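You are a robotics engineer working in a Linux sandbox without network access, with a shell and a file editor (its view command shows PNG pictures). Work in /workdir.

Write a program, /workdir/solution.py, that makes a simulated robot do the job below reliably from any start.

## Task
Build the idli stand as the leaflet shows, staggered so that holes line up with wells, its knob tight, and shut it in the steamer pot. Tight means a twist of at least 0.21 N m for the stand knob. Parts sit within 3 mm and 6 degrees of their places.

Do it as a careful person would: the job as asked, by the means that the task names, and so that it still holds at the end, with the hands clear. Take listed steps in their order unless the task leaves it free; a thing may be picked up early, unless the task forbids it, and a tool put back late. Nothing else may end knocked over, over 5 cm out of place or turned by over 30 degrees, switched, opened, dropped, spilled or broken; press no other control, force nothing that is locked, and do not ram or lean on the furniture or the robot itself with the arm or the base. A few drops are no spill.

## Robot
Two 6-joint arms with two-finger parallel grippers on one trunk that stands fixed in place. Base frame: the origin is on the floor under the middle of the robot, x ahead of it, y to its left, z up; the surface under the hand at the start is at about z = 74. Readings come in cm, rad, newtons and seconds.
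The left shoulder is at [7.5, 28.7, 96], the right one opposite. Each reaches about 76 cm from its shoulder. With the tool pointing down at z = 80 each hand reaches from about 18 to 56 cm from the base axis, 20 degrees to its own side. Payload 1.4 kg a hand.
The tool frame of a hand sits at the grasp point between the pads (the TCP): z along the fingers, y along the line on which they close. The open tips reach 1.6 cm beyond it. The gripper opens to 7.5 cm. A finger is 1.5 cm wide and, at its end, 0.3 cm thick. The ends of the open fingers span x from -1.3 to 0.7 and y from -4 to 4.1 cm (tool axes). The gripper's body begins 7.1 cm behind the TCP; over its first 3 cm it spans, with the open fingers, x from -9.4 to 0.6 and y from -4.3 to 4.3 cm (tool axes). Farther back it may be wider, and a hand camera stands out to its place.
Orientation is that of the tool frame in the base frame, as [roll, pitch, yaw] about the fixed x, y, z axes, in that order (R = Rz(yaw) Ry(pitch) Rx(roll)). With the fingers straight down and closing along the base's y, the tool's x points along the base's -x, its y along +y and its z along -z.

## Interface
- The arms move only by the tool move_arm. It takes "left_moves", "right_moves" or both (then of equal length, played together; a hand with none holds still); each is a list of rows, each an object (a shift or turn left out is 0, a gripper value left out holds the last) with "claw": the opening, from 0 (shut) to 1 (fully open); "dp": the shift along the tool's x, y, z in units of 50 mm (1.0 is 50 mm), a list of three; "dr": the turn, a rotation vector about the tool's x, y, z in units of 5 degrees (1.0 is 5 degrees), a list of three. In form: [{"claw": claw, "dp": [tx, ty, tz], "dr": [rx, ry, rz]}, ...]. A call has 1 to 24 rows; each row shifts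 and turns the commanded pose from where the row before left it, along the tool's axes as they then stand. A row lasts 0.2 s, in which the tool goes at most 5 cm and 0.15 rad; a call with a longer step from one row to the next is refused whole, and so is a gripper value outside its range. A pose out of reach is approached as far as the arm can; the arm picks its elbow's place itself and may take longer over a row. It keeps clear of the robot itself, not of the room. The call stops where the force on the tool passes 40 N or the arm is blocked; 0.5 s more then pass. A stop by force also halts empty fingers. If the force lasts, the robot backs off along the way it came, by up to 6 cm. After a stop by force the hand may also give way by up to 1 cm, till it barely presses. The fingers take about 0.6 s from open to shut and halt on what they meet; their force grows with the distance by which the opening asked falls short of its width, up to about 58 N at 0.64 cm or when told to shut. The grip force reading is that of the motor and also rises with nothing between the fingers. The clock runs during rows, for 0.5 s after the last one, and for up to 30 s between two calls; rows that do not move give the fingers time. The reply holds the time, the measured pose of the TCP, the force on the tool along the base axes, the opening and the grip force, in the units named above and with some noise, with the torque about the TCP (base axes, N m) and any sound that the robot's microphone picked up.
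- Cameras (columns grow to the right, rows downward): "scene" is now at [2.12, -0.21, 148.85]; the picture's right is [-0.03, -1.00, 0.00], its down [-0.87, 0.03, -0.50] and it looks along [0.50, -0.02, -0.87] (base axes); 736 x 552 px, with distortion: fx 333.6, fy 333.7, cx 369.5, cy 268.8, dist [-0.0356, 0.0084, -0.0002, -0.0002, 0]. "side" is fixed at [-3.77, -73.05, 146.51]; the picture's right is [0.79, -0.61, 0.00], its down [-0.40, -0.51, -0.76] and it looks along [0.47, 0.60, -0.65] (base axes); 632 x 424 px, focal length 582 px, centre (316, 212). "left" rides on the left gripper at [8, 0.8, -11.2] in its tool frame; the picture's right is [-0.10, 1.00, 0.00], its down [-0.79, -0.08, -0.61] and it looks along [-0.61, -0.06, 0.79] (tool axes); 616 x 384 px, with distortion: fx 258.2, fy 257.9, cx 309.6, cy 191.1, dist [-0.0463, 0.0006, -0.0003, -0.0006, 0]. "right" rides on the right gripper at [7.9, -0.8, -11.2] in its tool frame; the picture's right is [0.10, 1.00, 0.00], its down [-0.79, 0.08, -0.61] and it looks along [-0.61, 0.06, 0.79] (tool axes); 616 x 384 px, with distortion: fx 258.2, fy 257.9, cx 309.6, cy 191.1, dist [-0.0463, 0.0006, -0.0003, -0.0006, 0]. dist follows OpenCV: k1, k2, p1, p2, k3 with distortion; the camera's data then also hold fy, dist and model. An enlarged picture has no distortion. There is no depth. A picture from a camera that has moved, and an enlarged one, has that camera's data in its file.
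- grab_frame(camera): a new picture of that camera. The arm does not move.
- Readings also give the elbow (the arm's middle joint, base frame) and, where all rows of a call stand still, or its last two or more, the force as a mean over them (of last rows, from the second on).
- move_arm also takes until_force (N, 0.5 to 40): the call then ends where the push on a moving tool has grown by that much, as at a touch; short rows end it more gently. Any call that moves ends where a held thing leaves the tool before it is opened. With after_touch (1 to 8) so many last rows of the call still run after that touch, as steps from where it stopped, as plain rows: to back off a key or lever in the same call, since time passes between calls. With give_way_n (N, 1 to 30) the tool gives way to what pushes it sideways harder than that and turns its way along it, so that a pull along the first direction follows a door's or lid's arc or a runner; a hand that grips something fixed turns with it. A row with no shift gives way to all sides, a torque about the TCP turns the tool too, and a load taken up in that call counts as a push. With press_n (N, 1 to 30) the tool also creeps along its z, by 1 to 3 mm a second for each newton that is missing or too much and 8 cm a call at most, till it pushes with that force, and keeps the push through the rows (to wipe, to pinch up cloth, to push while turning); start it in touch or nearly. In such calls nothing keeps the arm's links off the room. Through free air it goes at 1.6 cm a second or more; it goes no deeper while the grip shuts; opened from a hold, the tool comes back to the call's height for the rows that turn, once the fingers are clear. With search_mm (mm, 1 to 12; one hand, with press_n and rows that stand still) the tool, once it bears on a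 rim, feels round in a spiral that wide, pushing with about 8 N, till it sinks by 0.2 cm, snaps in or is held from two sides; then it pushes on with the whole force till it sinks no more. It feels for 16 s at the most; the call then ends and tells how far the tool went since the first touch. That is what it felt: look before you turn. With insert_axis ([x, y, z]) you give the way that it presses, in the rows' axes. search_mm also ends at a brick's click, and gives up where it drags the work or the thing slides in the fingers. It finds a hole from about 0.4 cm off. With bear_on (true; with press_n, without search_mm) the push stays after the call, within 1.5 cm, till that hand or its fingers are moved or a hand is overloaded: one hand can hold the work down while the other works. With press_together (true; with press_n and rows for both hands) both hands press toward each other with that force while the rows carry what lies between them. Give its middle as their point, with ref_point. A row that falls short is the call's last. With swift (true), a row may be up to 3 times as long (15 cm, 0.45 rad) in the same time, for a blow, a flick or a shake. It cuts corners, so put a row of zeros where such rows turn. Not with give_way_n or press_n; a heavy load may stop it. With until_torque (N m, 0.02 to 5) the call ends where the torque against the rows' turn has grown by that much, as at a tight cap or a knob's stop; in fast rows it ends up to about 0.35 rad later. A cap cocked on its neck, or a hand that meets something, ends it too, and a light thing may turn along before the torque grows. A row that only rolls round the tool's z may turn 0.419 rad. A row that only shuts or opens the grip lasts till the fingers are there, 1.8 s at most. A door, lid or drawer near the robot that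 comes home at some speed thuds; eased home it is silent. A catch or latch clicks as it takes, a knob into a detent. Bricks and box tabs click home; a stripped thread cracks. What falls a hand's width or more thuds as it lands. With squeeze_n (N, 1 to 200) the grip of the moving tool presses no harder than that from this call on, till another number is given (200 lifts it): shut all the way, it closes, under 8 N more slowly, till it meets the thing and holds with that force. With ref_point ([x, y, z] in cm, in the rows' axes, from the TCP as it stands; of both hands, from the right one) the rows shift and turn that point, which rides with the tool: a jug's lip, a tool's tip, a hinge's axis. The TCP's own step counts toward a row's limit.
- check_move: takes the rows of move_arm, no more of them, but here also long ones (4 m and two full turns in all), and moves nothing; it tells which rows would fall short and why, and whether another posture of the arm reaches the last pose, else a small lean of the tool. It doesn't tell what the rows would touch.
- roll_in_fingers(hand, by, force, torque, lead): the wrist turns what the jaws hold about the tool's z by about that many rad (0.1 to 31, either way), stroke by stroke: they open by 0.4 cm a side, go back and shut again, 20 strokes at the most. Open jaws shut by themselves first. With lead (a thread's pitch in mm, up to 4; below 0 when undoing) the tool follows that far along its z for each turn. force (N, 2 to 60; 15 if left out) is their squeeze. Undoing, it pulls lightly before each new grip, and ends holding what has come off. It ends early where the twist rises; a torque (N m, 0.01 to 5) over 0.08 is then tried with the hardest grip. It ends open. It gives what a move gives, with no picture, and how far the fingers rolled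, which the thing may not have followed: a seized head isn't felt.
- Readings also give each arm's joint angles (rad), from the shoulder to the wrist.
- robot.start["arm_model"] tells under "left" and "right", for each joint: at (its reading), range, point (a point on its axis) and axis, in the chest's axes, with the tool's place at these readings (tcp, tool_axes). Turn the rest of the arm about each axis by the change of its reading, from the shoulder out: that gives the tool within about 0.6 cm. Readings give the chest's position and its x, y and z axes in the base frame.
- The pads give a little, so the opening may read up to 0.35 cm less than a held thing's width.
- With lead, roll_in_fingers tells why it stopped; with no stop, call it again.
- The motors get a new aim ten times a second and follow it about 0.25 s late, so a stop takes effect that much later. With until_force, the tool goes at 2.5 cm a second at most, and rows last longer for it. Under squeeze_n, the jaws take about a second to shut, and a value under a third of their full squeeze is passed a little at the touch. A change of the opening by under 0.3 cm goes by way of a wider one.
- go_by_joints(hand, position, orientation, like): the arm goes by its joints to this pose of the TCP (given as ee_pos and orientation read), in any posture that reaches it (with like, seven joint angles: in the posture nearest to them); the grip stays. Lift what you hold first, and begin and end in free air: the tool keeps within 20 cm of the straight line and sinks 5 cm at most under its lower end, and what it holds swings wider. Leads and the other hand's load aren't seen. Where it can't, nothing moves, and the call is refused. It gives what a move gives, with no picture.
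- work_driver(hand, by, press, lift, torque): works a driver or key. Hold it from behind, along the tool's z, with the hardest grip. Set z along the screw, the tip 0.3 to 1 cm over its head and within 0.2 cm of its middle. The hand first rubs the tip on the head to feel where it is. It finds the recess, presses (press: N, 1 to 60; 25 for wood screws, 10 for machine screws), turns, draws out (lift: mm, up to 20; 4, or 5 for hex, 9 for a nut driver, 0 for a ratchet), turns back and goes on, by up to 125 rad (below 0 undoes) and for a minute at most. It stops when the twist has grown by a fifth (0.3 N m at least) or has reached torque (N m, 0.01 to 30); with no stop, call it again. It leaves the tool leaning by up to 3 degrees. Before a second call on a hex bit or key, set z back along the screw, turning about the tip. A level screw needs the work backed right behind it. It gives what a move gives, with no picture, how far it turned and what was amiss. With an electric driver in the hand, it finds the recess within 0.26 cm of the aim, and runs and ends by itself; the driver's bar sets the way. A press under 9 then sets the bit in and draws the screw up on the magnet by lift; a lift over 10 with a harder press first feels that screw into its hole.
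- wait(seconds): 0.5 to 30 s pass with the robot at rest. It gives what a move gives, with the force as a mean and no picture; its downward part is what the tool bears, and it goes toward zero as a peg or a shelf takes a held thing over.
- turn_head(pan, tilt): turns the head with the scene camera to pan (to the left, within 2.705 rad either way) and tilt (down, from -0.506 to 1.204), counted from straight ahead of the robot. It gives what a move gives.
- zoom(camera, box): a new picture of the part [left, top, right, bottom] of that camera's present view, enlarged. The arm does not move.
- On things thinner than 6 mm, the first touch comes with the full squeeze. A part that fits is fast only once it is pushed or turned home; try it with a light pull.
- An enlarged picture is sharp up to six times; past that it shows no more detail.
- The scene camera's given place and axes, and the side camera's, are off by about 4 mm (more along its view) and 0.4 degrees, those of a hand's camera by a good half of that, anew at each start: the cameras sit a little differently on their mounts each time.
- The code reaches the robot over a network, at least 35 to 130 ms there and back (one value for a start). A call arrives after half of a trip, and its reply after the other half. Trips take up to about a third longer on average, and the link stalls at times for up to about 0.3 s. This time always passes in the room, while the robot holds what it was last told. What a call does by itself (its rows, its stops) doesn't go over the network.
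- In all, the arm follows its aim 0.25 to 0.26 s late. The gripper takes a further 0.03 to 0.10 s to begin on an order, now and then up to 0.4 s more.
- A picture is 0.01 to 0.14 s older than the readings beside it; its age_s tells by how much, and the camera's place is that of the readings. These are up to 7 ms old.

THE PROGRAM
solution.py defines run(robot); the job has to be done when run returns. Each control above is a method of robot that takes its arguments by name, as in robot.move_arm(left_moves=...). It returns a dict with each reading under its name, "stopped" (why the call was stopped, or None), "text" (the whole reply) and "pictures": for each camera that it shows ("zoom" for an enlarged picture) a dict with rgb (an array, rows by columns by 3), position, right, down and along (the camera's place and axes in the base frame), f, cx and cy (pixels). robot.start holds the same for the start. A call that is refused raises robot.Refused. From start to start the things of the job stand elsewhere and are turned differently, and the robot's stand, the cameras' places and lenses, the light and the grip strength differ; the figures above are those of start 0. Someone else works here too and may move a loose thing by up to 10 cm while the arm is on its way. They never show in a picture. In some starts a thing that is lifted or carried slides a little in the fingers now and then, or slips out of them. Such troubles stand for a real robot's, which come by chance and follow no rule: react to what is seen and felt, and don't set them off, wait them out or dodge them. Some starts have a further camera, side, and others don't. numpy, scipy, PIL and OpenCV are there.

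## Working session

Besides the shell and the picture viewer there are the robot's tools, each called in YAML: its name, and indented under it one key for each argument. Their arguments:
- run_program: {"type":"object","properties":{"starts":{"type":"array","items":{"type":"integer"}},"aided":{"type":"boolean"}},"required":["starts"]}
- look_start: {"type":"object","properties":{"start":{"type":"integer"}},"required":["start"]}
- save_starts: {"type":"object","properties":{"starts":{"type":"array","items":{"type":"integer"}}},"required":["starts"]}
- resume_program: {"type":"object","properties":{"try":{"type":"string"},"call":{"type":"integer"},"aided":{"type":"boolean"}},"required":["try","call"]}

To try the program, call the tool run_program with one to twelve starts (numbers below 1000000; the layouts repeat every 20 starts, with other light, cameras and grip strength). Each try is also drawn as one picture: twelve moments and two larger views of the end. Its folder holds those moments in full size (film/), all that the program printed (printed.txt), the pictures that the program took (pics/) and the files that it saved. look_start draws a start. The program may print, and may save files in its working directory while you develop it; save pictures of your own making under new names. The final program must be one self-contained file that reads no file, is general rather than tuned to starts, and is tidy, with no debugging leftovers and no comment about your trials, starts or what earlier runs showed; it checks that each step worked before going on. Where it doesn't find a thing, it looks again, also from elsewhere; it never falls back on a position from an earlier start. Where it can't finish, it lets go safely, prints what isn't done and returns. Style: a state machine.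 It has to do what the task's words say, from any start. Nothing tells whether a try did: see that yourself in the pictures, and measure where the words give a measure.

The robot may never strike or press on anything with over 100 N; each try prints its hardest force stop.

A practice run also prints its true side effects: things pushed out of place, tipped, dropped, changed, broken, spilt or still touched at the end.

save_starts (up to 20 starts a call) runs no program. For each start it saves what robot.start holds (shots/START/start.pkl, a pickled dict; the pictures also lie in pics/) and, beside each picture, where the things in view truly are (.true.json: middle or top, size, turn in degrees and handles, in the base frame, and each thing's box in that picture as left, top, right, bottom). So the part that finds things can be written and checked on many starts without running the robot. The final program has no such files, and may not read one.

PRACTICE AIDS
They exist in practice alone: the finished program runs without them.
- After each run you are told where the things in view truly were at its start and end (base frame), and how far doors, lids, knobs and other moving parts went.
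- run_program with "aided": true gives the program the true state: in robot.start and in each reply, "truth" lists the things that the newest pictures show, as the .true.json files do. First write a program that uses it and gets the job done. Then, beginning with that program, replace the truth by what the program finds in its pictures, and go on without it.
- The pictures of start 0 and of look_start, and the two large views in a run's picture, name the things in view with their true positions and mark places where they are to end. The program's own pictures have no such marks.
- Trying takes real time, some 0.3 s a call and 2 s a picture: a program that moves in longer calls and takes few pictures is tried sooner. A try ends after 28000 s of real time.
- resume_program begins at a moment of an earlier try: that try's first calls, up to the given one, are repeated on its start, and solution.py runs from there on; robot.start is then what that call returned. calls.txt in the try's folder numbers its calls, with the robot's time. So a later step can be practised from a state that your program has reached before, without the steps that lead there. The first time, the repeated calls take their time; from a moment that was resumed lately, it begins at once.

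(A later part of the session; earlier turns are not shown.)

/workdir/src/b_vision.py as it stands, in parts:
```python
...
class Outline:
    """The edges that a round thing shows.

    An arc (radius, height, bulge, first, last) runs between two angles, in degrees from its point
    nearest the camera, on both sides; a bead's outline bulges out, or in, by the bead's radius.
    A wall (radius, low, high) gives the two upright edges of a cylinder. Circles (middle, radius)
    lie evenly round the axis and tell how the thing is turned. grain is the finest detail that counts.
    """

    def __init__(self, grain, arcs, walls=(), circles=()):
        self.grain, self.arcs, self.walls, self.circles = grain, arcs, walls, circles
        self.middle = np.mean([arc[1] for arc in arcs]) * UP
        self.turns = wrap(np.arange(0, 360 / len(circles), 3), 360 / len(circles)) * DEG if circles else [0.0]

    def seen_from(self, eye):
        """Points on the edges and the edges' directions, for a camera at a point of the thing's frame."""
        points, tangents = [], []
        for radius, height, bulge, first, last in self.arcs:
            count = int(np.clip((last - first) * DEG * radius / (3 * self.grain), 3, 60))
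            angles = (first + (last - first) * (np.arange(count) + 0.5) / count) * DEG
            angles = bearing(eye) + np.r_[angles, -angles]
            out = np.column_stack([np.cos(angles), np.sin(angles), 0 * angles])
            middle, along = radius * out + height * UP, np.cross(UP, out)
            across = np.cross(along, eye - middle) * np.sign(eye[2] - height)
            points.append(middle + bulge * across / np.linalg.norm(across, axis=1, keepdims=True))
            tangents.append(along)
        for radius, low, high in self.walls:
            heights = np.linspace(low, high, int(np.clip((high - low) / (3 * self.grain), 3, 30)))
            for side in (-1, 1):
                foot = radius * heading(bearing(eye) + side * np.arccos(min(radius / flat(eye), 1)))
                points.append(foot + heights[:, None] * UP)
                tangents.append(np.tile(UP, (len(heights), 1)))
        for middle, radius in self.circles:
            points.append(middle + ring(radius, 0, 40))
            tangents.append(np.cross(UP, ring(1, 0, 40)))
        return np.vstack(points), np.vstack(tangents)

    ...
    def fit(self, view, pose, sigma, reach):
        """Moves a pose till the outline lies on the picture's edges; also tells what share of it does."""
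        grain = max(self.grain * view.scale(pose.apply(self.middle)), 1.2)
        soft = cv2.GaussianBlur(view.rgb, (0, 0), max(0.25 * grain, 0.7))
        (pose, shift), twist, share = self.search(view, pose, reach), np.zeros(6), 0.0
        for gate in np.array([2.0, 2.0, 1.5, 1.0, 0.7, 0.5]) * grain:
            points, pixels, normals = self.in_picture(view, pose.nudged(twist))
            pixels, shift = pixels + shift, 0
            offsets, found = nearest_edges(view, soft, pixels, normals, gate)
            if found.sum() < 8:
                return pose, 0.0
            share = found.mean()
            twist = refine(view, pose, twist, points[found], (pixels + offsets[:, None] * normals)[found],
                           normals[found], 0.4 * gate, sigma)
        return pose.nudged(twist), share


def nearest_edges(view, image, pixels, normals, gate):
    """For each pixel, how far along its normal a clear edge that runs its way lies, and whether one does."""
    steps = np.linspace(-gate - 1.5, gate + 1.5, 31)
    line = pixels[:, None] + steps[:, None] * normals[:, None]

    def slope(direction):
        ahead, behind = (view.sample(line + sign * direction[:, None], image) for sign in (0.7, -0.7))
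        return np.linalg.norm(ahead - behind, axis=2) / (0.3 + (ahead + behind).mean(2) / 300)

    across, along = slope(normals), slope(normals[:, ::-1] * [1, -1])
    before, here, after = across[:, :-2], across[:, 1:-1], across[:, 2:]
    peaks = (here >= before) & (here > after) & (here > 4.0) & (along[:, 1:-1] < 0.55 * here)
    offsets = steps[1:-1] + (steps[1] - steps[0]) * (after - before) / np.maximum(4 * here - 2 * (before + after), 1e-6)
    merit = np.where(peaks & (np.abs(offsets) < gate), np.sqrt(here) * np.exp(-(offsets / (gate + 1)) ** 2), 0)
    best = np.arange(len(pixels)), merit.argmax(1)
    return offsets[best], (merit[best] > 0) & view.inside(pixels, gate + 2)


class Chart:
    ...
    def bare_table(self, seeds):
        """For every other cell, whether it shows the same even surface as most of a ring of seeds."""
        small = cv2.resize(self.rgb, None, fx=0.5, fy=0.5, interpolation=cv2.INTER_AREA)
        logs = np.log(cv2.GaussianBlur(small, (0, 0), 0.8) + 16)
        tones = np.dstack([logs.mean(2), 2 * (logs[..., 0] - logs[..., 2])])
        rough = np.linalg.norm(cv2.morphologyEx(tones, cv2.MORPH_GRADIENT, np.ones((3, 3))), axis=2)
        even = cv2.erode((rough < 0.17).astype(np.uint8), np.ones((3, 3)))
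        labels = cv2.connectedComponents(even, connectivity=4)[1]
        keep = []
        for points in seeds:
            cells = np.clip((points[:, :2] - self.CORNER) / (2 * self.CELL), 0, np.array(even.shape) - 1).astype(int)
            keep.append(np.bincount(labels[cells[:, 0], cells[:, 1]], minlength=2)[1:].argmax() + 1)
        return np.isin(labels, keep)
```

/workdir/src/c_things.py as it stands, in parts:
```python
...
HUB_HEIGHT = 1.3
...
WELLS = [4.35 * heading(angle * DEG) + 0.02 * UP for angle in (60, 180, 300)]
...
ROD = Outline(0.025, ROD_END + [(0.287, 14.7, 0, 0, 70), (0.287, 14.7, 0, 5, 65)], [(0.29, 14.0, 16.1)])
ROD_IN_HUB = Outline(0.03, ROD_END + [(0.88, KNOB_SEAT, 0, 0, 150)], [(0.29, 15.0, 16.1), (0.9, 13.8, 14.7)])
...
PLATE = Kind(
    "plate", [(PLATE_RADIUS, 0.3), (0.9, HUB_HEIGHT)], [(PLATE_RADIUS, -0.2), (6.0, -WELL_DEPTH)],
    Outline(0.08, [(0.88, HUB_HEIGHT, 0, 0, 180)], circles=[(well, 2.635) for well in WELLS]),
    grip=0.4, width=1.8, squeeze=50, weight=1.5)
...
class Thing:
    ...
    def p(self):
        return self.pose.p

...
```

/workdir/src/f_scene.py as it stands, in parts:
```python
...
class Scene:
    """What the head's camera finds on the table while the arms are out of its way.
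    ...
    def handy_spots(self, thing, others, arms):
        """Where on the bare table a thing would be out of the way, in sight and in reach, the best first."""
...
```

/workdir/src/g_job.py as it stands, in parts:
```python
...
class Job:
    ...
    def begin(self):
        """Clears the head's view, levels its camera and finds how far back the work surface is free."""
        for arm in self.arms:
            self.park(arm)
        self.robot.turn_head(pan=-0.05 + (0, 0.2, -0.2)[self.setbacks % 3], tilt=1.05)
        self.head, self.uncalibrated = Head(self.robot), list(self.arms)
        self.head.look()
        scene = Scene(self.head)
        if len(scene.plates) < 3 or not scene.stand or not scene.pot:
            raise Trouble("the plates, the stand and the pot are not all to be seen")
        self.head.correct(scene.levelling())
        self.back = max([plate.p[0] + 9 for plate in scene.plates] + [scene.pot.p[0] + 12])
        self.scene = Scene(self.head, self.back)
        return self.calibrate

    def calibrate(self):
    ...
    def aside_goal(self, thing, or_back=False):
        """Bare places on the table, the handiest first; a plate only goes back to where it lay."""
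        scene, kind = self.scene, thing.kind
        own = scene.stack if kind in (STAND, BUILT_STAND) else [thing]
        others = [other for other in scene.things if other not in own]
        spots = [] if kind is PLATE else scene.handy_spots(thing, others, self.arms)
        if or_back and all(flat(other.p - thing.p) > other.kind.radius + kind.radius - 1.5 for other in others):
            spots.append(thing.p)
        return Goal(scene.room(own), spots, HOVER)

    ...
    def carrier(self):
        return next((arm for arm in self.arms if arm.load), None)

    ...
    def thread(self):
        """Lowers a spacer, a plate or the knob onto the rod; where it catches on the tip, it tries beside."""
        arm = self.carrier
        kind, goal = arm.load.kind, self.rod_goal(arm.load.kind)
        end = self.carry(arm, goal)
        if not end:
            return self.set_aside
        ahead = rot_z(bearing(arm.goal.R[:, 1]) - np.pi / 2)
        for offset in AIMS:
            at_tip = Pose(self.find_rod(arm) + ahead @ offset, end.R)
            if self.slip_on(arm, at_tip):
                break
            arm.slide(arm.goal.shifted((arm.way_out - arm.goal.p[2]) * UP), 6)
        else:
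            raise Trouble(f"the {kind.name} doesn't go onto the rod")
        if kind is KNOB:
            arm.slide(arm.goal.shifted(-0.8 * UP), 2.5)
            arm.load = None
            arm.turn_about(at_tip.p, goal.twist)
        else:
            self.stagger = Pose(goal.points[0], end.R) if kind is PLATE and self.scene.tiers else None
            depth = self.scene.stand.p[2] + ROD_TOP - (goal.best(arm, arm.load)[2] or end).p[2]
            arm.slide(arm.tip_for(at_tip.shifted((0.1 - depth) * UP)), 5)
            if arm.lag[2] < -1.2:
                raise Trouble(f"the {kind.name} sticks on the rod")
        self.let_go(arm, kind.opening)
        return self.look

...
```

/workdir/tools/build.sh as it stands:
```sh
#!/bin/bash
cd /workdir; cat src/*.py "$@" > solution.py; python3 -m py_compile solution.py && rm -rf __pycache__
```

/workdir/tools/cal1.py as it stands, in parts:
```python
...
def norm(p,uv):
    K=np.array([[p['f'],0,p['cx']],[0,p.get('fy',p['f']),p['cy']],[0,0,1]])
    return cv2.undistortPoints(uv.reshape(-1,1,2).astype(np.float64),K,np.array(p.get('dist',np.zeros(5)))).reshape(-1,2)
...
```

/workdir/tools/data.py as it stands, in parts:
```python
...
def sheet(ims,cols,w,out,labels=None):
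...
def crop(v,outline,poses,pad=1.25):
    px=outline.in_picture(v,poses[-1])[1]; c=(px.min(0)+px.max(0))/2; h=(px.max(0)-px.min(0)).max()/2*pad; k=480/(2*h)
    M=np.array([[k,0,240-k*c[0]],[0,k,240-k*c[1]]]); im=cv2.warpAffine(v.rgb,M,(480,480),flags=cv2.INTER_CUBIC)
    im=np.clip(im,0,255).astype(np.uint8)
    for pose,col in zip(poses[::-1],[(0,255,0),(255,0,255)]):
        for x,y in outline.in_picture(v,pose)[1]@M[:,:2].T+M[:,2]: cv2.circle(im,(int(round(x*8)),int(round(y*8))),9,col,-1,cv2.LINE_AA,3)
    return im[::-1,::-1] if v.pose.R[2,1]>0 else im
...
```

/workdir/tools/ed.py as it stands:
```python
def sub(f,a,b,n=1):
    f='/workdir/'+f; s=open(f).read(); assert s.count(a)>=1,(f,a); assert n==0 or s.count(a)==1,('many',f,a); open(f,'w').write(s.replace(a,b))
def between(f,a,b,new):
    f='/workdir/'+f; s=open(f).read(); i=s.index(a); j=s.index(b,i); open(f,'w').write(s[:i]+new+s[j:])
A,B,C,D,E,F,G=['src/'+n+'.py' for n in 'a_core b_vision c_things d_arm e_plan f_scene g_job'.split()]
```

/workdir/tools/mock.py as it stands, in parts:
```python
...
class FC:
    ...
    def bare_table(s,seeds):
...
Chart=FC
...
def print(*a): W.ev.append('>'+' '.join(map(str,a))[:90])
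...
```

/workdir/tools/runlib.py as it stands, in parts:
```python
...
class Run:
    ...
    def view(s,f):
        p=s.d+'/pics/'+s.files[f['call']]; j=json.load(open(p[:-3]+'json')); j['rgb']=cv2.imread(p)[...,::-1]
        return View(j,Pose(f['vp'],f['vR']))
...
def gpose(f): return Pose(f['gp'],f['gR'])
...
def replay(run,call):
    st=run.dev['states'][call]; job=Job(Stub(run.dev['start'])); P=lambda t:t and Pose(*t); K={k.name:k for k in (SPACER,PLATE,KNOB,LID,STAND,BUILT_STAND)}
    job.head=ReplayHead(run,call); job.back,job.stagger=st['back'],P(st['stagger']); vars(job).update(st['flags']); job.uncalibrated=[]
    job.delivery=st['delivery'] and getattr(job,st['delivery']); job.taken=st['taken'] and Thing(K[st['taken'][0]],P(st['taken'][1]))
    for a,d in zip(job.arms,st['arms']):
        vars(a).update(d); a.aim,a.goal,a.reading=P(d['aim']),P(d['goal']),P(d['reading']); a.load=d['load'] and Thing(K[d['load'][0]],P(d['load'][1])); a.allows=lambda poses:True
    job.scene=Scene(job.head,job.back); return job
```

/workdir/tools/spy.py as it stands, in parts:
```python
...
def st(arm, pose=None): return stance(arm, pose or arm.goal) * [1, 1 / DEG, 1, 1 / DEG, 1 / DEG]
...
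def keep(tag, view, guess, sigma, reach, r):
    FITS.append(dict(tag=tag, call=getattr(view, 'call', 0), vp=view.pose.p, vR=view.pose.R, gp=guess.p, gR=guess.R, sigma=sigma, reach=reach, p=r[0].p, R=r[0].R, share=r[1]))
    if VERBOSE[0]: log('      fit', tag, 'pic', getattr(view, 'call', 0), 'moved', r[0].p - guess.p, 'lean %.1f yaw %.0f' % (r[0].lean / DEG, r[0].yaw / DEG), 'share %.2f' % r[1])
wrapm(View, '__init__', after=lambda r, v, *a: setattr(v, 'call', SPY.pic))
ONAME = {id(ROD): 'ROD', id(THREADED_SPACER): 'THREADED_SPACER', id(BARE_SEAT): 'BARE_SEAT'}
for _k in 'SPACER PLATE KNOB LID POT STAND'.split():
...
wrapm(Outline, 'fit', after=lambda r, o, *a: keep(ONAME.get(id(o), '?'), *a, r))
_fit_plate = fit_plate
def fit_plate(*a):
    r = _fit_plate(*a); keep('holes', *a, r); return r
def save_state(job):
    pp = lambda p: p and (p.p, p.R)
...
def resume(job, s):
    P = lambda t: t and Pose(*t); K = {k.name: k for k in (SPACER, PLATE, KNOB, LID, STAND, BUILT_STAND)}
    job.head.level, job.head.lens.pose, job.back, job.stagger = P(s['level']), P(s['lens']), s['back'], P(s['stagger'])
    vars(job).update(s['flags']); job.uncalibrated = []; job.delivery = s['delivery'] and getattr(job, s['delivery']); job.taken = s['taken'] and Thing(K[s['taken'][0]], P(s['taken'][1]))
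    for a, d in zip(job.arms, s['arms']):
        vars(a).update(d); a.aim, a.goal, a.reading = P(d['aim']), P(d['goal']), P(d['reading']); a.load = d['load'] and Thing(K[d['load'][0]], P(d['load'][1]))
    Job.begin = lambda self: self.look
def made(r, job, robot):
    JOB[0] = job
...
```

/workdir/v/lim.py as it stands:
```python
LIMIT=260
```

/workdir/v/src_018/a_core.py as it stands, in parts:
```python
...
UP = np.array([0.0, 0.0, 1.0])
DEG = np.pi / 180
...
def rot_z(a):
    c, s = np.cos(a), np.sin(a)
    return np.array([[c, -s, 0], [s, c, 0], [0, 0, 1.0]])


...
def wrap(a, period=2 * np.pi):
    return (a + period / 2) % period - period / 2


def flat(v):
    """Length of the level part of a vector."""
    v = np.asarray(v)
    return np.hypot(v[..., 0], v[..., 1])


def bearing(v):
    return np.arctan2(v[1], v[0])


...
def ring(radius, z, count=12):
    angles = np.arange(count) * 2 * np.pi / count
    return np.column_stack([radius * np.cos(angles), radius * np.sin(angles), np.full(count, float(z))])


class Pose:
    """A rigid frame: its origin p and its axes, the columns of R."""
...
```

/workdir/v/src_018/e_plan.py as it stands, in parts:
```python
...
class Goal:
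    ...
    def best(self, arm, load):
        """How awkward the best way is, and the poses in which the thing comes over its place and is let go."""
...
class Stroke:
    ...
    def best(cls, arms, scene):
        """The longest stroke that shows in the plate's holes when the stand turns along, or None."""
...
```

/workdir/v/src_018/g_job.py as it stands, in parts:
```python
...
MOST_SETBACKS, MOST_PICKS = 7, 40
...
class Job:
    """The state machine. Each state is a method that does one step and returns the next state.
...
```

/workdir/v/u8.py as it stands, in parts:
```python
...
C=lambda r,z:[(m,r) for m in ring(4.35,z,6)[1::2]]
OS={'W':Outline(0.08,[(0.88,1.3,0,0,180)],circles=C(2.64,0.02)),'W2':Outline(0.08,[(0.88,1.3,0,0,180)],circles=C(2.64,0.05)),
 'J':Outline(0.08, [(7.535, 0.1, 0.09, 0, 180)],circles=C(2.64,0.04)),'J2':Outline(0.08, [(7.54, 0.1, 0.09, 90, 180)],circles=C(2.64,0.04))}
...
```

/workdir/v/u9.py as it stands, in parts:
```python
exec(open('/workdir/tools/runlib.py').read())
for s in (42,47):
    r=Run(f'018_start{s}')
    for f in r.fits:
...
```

View /workdir/v/a.png

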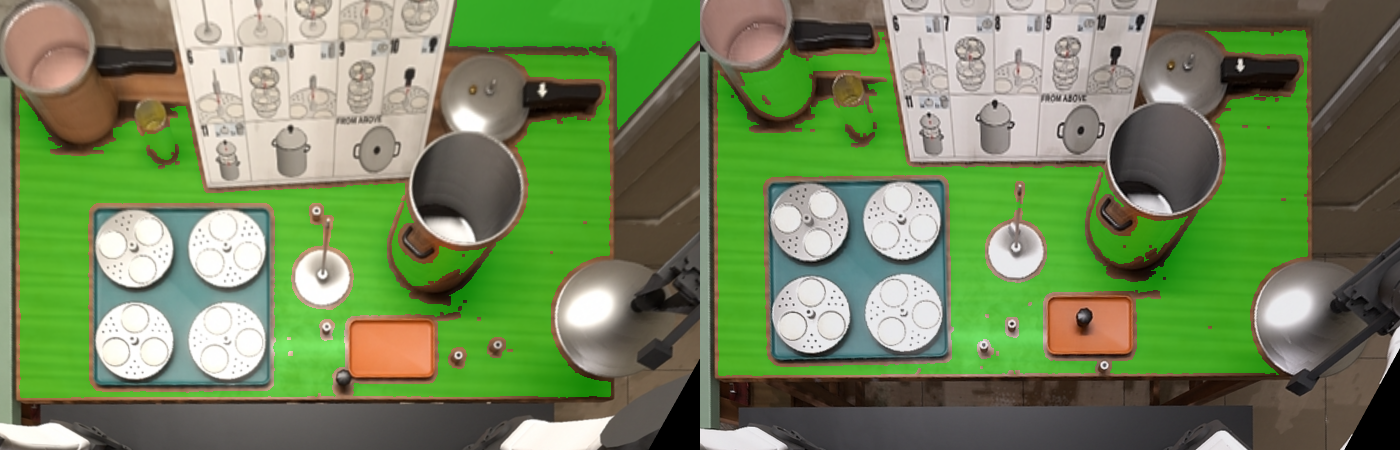

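```bash
cd /workdir; python3 - <<'E'
exec(open('/workdir/tools/ed.py').read())
sub(B,'''        return np.isin(labels, keep)
''','''        _, flaws, stats, _ = cv2.connectedComponentsWithStats(np.isin(labels, keep, invert=True).astype(np.uint8))
        return (flaws == 0) | (stats[flaws, cv2.CC_STAT_AREA] * (2 * self.CELL) ** 2 < 2.0)
''')
sub(G,'''        self.scene = Scene(self.head, self.back)
        return self.decide
''','''        before, self.scene = self.scene, Scene(self.head, self.back)
        if self.carrier:
            self.scene.overview = before.overview
        return self.decide
''')
sub(G,'''        if or_back and all(flat(other.p - thing.p) > other.kind.radius + kind.radius - 1.5 for other in others):
''','''        vacant = all(flat(other.p - thing.p) > other.kind.radius + kind.radius - 1.5 for other in others)
        if or_back and (vacant or self.setbacks > MOST_SETBACKS):
''')
sub('tools/spy.py','''_fit_plate = fit_plate
def fit_plate(*a):
    r = _fit_plate(*a); keep('holes', *a, r); return r
''','')
sub('tools/spy.py',"ONAME = {id(ROD): 'ROD',","ONAME = {id(ROD): 'ROD', id(ROD_IN_HUB): 'ROD_IN_HUB',")
sub('tools/spy.py',"    Job.begin = lambda self: self.look","    Job.begin = lambda self: self.look\n    job.scene = type('Before', (), dict(overview=None))")
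E
cat > v/u10.py <<'E'
exec(open('/workdir/tools/runlib.py').read())
ims=[]
for s in (44,40):
    r=Run(f'018_start{s}'); calls=sorted(r.dev['states'])
    call=[c for c,st in r.dev['states'].items() if any(a['load'] for a in st['arms'])][0]
    job=replay(r,call); sc=job.scene; sc.overview=replay(r,calls[calls.index(call)-1]).scene.overview
    print(np.array(sc.handy_spots(job.taken,sc.things,job.arms))[:,:2].T, job.aside_goal(job.taken).best(job.carrier,job.carrier.load)[0])
    ch=Chart([sc.overview]); seeds=[one.p+ring(one.kind.radius+2.5,0,36) for one in (sc.stand,sc.lid,job.taken) if one]; bare=ch.bare_table(seeds)
    im=cv2.resize(ch.rgb,None,fx=.5,fy=.5,interpolation=cv2.INTER_AREA); im[bare]=im[bare]*.5+[0,120,0]; ims.append(im[::-1,::-1])
sheet(ims,2,700,'v/a.png')
E
python3 v/u10.py; cat tools/mock.py; cat tools/fake.py | head -80
```

```text
[[ 41.05  41.05  43.05  45.05  43.05  44.05  40.05  46.05]
 [-48.95 -49.95 -49.95 -49.95 -50.95 -50.95 -48.95 -49.95]] 4.329048567102e-08
[[ 37.05  43.05  46.05  46.05  46.05  46.05  48.05  50.05]
 [-49.95 -48.95 -46.95 -47.95 -48.95 -49.95 -49.95 -49.95]] 5.753149857627613e-07
"""logic test without pictures: perfect arm, perfect vision"""
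exec(open('/workdir/tools/lib.py').read())
import time as _t, types
NAMES={'idli stand':STAND,'spacer sleeve':SPACER,'idli plate':PLATE,'stand knob':KNOB,'steamer lid':LID,'steamer pot':POT}
class Refused(Exception): pass
class World:
    def __init__(s,n):
        s.start=pickle.load(open(f'/workdir/shots/{n}/start.pkl','rb')); s.Refused=Refused
        T={}
        for f in glob.glob(f'/workdir/shots/{n}/pics/*.true.json'):
            for t in json.load(open(f))['things']: T[(t['name'],*t['centre'])]=t
        s.T=list(T.values())
        s.loose=[Thing(NAMES[t['name']],Pose([*t['centre'][:2],t['foot_top_z'][1]-HUB_HEIGHT if t['name']=='idli plate' else min(t['foot_top_z'][0],74.4)],rot_z((t['yaw']+30*(t['name']=='idli plate'))*DEG))) for t in s.T if t['name'] in NAMES]
        g=lambda k:[t for t in s.loose if t.kind is k]
        s.stand,s.pot,s.lid=g(STAND)[0],g(POT)[0],g(LID)[0]; s.lid.pose.p[2]=74
        s.missing=4-len(g(SPACER))
        for i in range(s.missing): s.loose.append(Thing(SPACER,Pose(s.lid.p+[3,2,0])))
        s.on=[]; s.held={}; s.time=0; s.screwed=0; s.ev=[]; s.hook=None
        s.cmd={a:Pose(s.start[a+'_ee_pos'],Rotation.from_euler('xyz',s.start[a+'_orientation']).as_matrix()) for a in('left','right')}
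        s.w={'left':7.5,'right':7.5}; s.gripknob=False; s.press=False
    def reply(s):
        r=dict(stopped=None,text='')
        for a,c in s.cmd.items():
            r.update({a+'_ee_pos':c.p,a+'_orientation':Rotation.from_matrix(c.R).as_euler('xyz'),a+'_gripper_width':s.w[a],a+'_force':[0,0,0],a+'_wrist_torque':[0,0,0.45 if s.job.arms[a=='right'].weight<-10 else 0.07],a+'_joint angles':[0]*7})
        return r
    def turn_head(s,**k): pass
    def check_move(s,**k): return dict(text='ok')
    def move_arm(s,left_moves=None,right_moves=None,**k):
        a='left' if left_moves else 'right'; rows=left_moves or right_moves; arm=s.job.arms[a=='right']; s.time+=0.6+0.2*len(rows); assert len(rows)<=24
        for r in rows:
            dp=np.array(r.get('dp',[0,0,0.]))*5; dr=np.array(r.get('dr',[0,0,0.]))*5*DEG; assert np.linalg.norm(dp)<=5 and np.linalg.norm(dr)<=.15
            old=s.cmd[a]; s.cmd[a]=old@Pose(dp,from_rotvec(dr)); q=arm_joints(arm.base,s.cmd[a]); m=min((q-JOINT_LOW).min(),(JOINT_HIGH-q).min())
            if m<-0.01: s.ev.append('JOINT LIMIT %s %s'%(a,np.round(q,2)))
            tip=arm.true_tcp(s.cmd[a],arm.error)@Pose(TIP)
            if s.gripknob:
                d=-wrap(bearing(s.cmd[a].R[:,1])-bearing(old.R[:,1])); s.screwed+=d
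                if s.screwed>12*np.pi:
                    for t in s.on: t.pose.R=rot_z(-d)@t.pose.R
            if 'claw' in r:
                s.time+=0.6
                if r['claw']==0 and a not in s.held:
                    c=[t for t in s.loose+s.on if t.kind is not POT and np.linalg.norm(t.pose.apply(t.kind.grip*UP)-tip.p)<1.3]
                    t=c[0] if c else None; s.w[a]=t.kind.width-0.15 if t else 0
                    if t and t.kind is KNOB and t in s.on:
                        if s.job.tight: t=s.stand
                        else: s.gripknob=True; t=None
                    if t: s.held[a]=[(x,tip.inverse()@x.pose) for x in [t]+(s.on if t is s.stand else [])]
                elif r['claw']>0:
                    s.w[a]=r['claw']*7.5; s.gripknob=False
                    if a in s.held:
                        t=s.held.pop(a)[0][0]; z=t.p[2]
                        if t is s.stand:
                            f=74+0.4*(flat(t.p-s.pot.p)<1)
                            for x in [t]+s.on: x.pose.p[2]+=f-z
                        elif flat(t.p-s.stand.p)<0.4 and t is not s.lid:
                            if t not in s.on:
                                t.pose.p[2]=75.6+sum(x.kind.body[-1][1] for x in s.on); s.loose.remove(t); s.on.append(t)
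                        elif t.kind is not PLATE: t.pose.p[2]=74+14.7*(flat(t.p-s.pot.p)<1)
                        t.pose.R=rot_z(t.pose.yaw)
                        s.ev.append('%s%s t%.0f drop%.1f%s'%(a[0],t.kind.name[:5],stance(arm,tip)[4]/DEG,z-t.p[2],'' if t in s.on or flat(t.p-s.pot.p)<1 else ' ASIDE%s'%np.round(t.p[:2])))
                        if s.hook: s.hook(s)
            if a in s.held:
                tp=arm.pose if False else tip
                for x,h in s.held[a]: x.pose=tp@h
        return s.reply()
Arm.aim_for=lambda self,pose: arm_frames(self.base,self.joints_for(pose.nudged(self.trim)))[-1]
def scene_init(self,head,back=None):
    w=W; w.time+=4; self.back=back or 75; self.eye=np.array([2,0,149.]); self.overview=None
    held=[x for h in w.held.values() for x,_ in h]; cp=lambda t:Thing(t.kind,Pose(t.p,t.pose.R)); L=[t for t in w.loose if t not in held]
    self.pot=cp(w.pot); self.lid=cp(w.lid) if w.lid in L else None; self.stand=cp(w.stand) if w.stand in L else None
    self.covered=bool(self.lid and self.lid.p[2]>80); on=w.on if self.stand else []
    pl=[t for t in on if t.kind is PLATE]; self.tiers=len(pl); self.top_plate=cp(pl[-1]) if pl else None
    self.top_spacer=bool(on) and on[-1].kind is SPACER; self.top_knob=cp(on[-1]) if on and on[-1].kind is KNOB else None
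    self.plates=[cp(t) for t in L if t.kind is PLATE]; self.spacers=[]; self.knob=None
    self.handles=[Thing(POT_HANDLE,Pose(self.pot.p+9.8*heading(w.pot.pose.yaw+t+sd))) for t in(0,np.pi) for sd in(-.2,.2)]
    rm=self.room()
    for t in L:
        if t.kind in(SPACER,KNOB) and not rm.hides(t.p+t.kind.body[0][1]*UP,self.eye) and not(self.lid and flat(t.p-self.lid.p)<9.3):
            if t.kind is SPACER: self.spacers.append(cp(t))
            else: self.knob=cp(t)
    W.seen=self
Scene.__init__=scene_init; Scene.levelling=lambda s:Pose(np.zeros(3)); Scene.gather=lambda s,*a:None
class FC:
    CORNER,CELL=Chart.CORNER,Chart.CELL
    def __init__(s,v): pass
    def bare_table(s,seeds):
        P=s.CORNER+(2*np.moveaxis(np.indices((450,700)),0,-1)+.5)*.1; o=W.pot0-[54.7,-27]
        m=(P[...,0]>23.5+o[0])&(P[...,1]>-62+o[1])&(P[...,1]<48+o[1])
        for t in W.T:
            if 'tray' in t['name']:
                l=(P-t['centre'][:2])@rot_z(t['yaw']*DEG)[:2,:2]; m&=(abs(l)>np.array(t['size'][:2])/2+.5).any(-1)
        for t in W.seen.things:
            for x,y,r,top in t.cylinders():
                for z in np.linspace(74,top,4): k=75/(149-z); m&=flat(P-([2,0]+(np.array([x,y])-[2,0])*k))>r*k+.4
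        return m
Chart=FC
Head.look=lambda s,*a:None; Head.correct=lambda s,b:None
def cal(self):
    arm=self.uncalibrated.pop(0)
    for pose,_ in calibration_views(arm,self.scene): self.travel(arm,pose); W.time+=1
    self.park(arm); return self.calibrate if self.uncalibrated else self.look
Job.calibrate=cal
def sight(self,arm,thing):
    W.time+=.8
    if thing.kind is BUILT_STAND: return thing.pose
    t=min([t for t in W.loose+W.on if t.kind is thing.kind],key=lambda t:np.linalg.norm(t.p-thing.p)); return Pose(t.p,t.pose.R)
Job.sight=sight; Job.track=lambda s,a,v:True; Job.confirm=lambda s,*a:None; Job.find_rod=lambda s,a:W.stand.p+ROD_TOP*UP
_init=Job.__init__
def init(s,r): _init(s,r); r.job=s
Job.__init__=init
_print=print
def print(*a): W.ev.append('>'+' '.join(map(str,a))[:90])
def trial(n,hook=None,tag=''):
    global W
    W=World(n); W.hook=hook; W.pot0=W.pot.p[:2].copy(); t0=_t.process_time(); run(W)
    _print(n,tag,'sim %.0f cpu %.0f'%(W.time,_t.process_time()-t0),'stroke',W.job.stroke and (W.job.stroke.arm.side[0],round(W.job.stroke.angle/DEG),round(W.job.stroke.tilt/DEG)),' | '.join(W.ev[:40]),flush=True)
if __name__=='__main__':
    for n in sys.argv[1:]: trial(int(n))
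exec(open('/workdir/tools/data.py').read())
import time
class FakeHead:
    """serves recorded zooms: the sharpest recorded picture that holds the asked ball"""
    def __init__(s,D,by=None):
        s.level=by or Pose(np.zeros(3)); s.D=[d for d in D if d['tag'] in('scene','tile','plate','stand','pot','lid','knob')]; s.n=0
    def look(s,point=None,radius=None):
        s.n+=1; V=[view_of(d,s.level) for d in s.D]
        v=V[0]; K=np.array([[v.focal[0],0,v.centre[0]],[0,v.focal[1],v.centre[1]],[0,0,1]]); v.rgb=cv2.undistort(v.rgb,K,v.dist); v.dist=v.dist*0
        if radius>=50: return v
        if radius==25: return min(V[1:4],key=lambda v:np.linalg.norm(v.project(point)-v.size/2))
        ok=[v for v in V if v.inside(v.project(point),0.85*radius*v.scale(point))] or V[:1]
        return max(ok,key=lambda v:v.focal[0])
    def correct(s,by): s.level=by@s.level
NAMES={'idli stand':STAND,'spacer sleeve':SPACER,'idli plate':PLATE,'stand knob':KNOB,'steamer lid':LID,'steamer pot':POT}
def true_things(T):
    return [Thing(NAMES[t['name']],Pose([*t['centre'][:2],t['foot_top_z'][1]-HUB_HEIGHT if t['name']=='idli plate' else t['foot_top_z'][0]],rot_z((t['yaw']+30*(t['name']=='idli plate'))*DEG))) for t in T if t['name'] in NAMES]
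Scene.close=lambda s,p,r: s.head.look(p,r)
_cache={}
_view_of=view_of
def view_of(d,by=None):
    if 'png' in d and 'rgb' not in d: d['rgb']=cv2.imdecode(d.pop('png'),1).astype(np.float32)
    return _view_of(d,by)
```

```bash
cd /workdir; python3 - <<'E'
exec(open('/workdir/tools/ed.py').read())
sub(G,'''            self.stagger = Pose(goal.points[0], end.R) if kind is PLATE and self.scene.tiers else None
''','')
sub(G,'''        ahead = rot_z(bearing(arm.goal.R''','''        self.stagger = Pose(goal.points[0], end.R) if kind is PLATE and self.scene.tiers else None
        ahead = rot_z(bearing(arm.goal.R''')
E
(python3 tools/mock.py 4 | cut -c1-600) & (python3 tools/mock.py 3 | cut -c1-600); wait; echo "LIMIT=1100" > v/lim.py; tools/build.sh v/lim.py tools/spy.py; python3 - <<'E'
exec(open('/workdir/tools/runlib.py').read())
import time
for s,c in ((42,197),(47,None),(40,None)):
    r=Run(f'018_start{s}'); c=c or sorted(r.dev['states'])[-1]; t=time.time(); job=replay(r,c); sc=job.scene
    print(s,c,sc.tiers,sc.top_spacer,len(sc.plates),len(sc.spacers),bool(sc.knob),bool(sc.lid),sc.top_plate and sc.top_plate.p,job.head.asked,time.time()-t)
E
```

```text
3  sim 762 cpu 5 stroke ('l', 140, 25) lspace t47 drop2.8 | lplate t47 drop1.5 | lspace t47 drop0.1 | lplate t40 drop0.1 | rspace t33 drop0.1 | lplate t33 drop0.1 | rlid t6 drop-0.1 ASIDE[ 48. -44.] | rspace t40 drop0.1 | lplate t33 drop0.1 | lknob t47 drop0.1 | rstand t63 drop-0.0 | rlid t55 drop-0.0 | >The stand is built, its knob is tight and it is shut in the pot.
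4  sim 751 cpu 6 stroke ('r', 160, 16) rlid t16 drop-0.1 ASIDE[ 45. -51.] | rspace t47 drop2.8 | rplate t47 drop1.5 | rspace t47 drop0.1 | lplate t47 drop0.1 | rspace t16 drop0.1 | lplate t25 drop0.1 | rspace t47 drop0.1 | lplate t25 drop0.1 | lknob t33 drop0.1 | rstand t40 drop-0.0 | rlid t25 drop-0.0 | >The stand is built, its knob is tight and it is shut in the pot.
42 197 1 True 3 2 True True [ 47.93 -13.92  77.98] 11 1.6579878330230713
47 199 0 True 4 1 True True None 12 1.8852148056030273
40 287 0 False 4 2 True True None 16 2.0593464374542236
```

```bash
cd /workdir; cat > v/u11.py <<'E'
exec(open('/workdir/tools/runlib.py').read())
r=Run('018_start42'); ims=[]
for f in r.fits:
    if f['tag']=='holes' and f['share']>=9 and 77<f['p'][2]<79:
        v=r.view(f); p,sh=PLATE.outline.fit(v,gpose(f),f['sigma'],f['reach']); print(f['call'],f['gp'],f['p'],f['share'],p.p,p.lean/DEG,sh)
        ims.append(crop(v,PLATE.outline,[p]))
sheet(ims,3,600,'v/a.png')
E
python3 v/u11.py
```

```text
173 [ 48.05 -14.03  77.6 ] [ 48.08 -14.05  77.63] 17 [ 48.09 -14.04  77.6 ] 0.32259141652216206 0.823943661971831
204 [ 48.05 -14.03  77.6 ] [ 48.12 -14.06  77.6 ] 17 [ 47.93 -13.92  77.98] 0.07103546801197944 0.6197183098591549
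```

View /workdir/v/a.png

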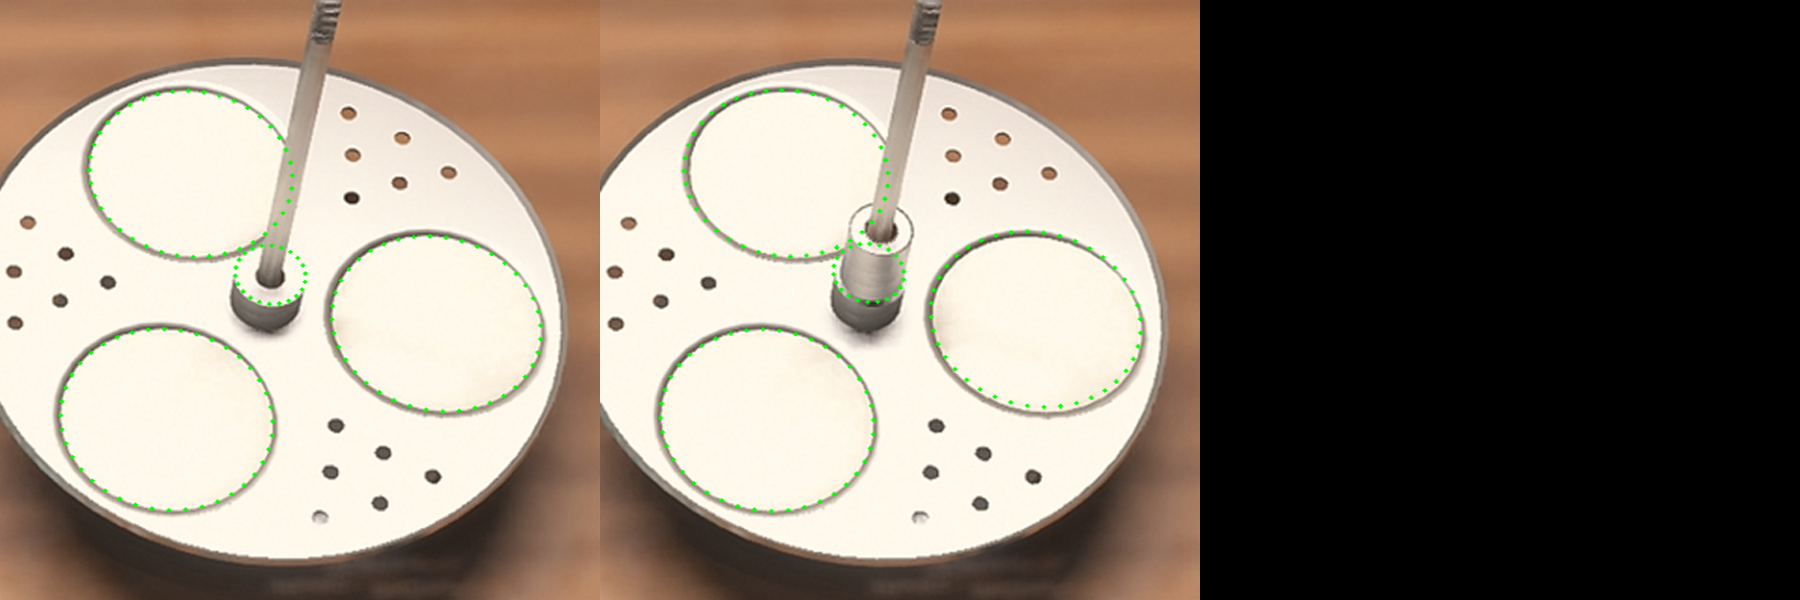

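```bash
cd /workdir; python3 - <<'E'
exec(open('/workdir/tools/ed.py').read())
sub(B,'''    A wall (radius, low, high) gives the two upright edges of a cylinder. Circles (middle, radius)
    lie evenly round the axis and tell how the thing is turned. grain is the finest detail that counts.
    """

    def __init__(self, grain, arcs, walls=(), circles=()):
        self.grain, self.arcs, self.walls, self.circles = grain, arcs, walls, circles
        self.middle = np.mean([arc[1] for arc in arcs]) * UP
        self.turns = wrap(np.arange(0, 360 / len(circles), 3), 360 / len(circles)) * DEG if circles else [0.0]
''','''    A wall (radius, low, high) gives the two upright edges of a cylinder. Or else bright discs
    (middle, radius) lie evenly round the axis and tell how the thing is turned. grain is the finest
    detail that counts.
    """

    def __init__(self, grain, arcs=(), walls=(), discs=()):
        self.grain, self.arcs, self.walls, self.discs = grain, arcs, walls, discs
        self.middle = np.mean([arc[1] for arc in arcs] + [middle[2] for middle, _ in discs]) * UP
        self.turns = wrap(np.arange(0, 360 / len(discs), 3), 360 / len(discs)) * DEG if discs else [0.0]
''')
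sub(B,'in self.circles:','in self.discs:')
sub(B,'nearest_edges(view, soft, pixels, normals, gate)','nearest_edges(view, soft, pixels, normals, gate, bool(self.discs))')
sub(B,'''def nearest_edges(view, image, pixels, normals, gate):
    """For each pixel, how far along its normal a clear edge that runs its way lies, and whether one does."""
''','''def nearest_edges(view, image, pixels, normals, gate, rising):
    """For each pixel, how far along its normal a clear edge that runs its way lies, and whether one does.

    With rising, only edges count across which the picture gets brighter along the normal.
    """
''')
sub(B,'''        return np.linalg.norm(ahead - behind, axis=2) / (0.3 + (ahead + behind).mean(2) / 300)

    across, along = slope(normals), slope(normals[:, ::-1] * [1, -1])
''','''        return (ahead - behind) / (0.3 + (ahead + behind).mean(2, keepdims=True) / 300)

    across, along = slope(normals), slope(normals[:, ::-1] * [1, -1])
    across, along = np.linalg.norm(np.maximum(across, 0) if rising else across, axis=2), np.linalg.norm(along, axis=2)
''')
sub(C,'Outline(0.08, [(0.88, HUB_HEIGHT, 0, 0, 180)], circles=[(well, 2.635) for well in WELLS])','Outline(0.08, discs=[(well, 2.635) for well in WELLS])')
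E
sed -i "s/^OS=.*/OS={'W':PLATE.outline}/; /^ 'J':/d; s/circles=/discs=/" v/u8.py; python3 v/u8.py; python3 v/u11.py
```

```text
W
   tray 32 [-0.01 -0.01  0.01 -0.02  0.08  0.99] [0.02 0.01 0.04 0.01 0.03 0.02] min share 0.90
   hand 4 [ 0.   -0.02  0.03  0.03  0.3   0.76] [0.01 0.02 0.02 0.1  0.03 0.03] min share 0.72
   held 3 [-0.08  0.01  0.03  0.03  0.19  0.68] [0.06 0.01 0.06 0.15 0.11 0.04] min share 0.62
   false max 0.28
173 [ 48.05 -14.03  77.6 ] [ 48.08 -14.05  77.63] 17 [ 48.09 -14.04  77.6 ] 0.34009032971576053 0.9416666666666667
204 [ 48.05 -14.03  77.6 ] [ 48.12 -14.06  77.6 ] 17 [ 48.11 -14.04  77.59] 0.33429173991403477 0.9333333333333333
```

```bash
cd /workdir; tools/build.sh v/lim.py tools/spy.py
```

```text
(no output)
```

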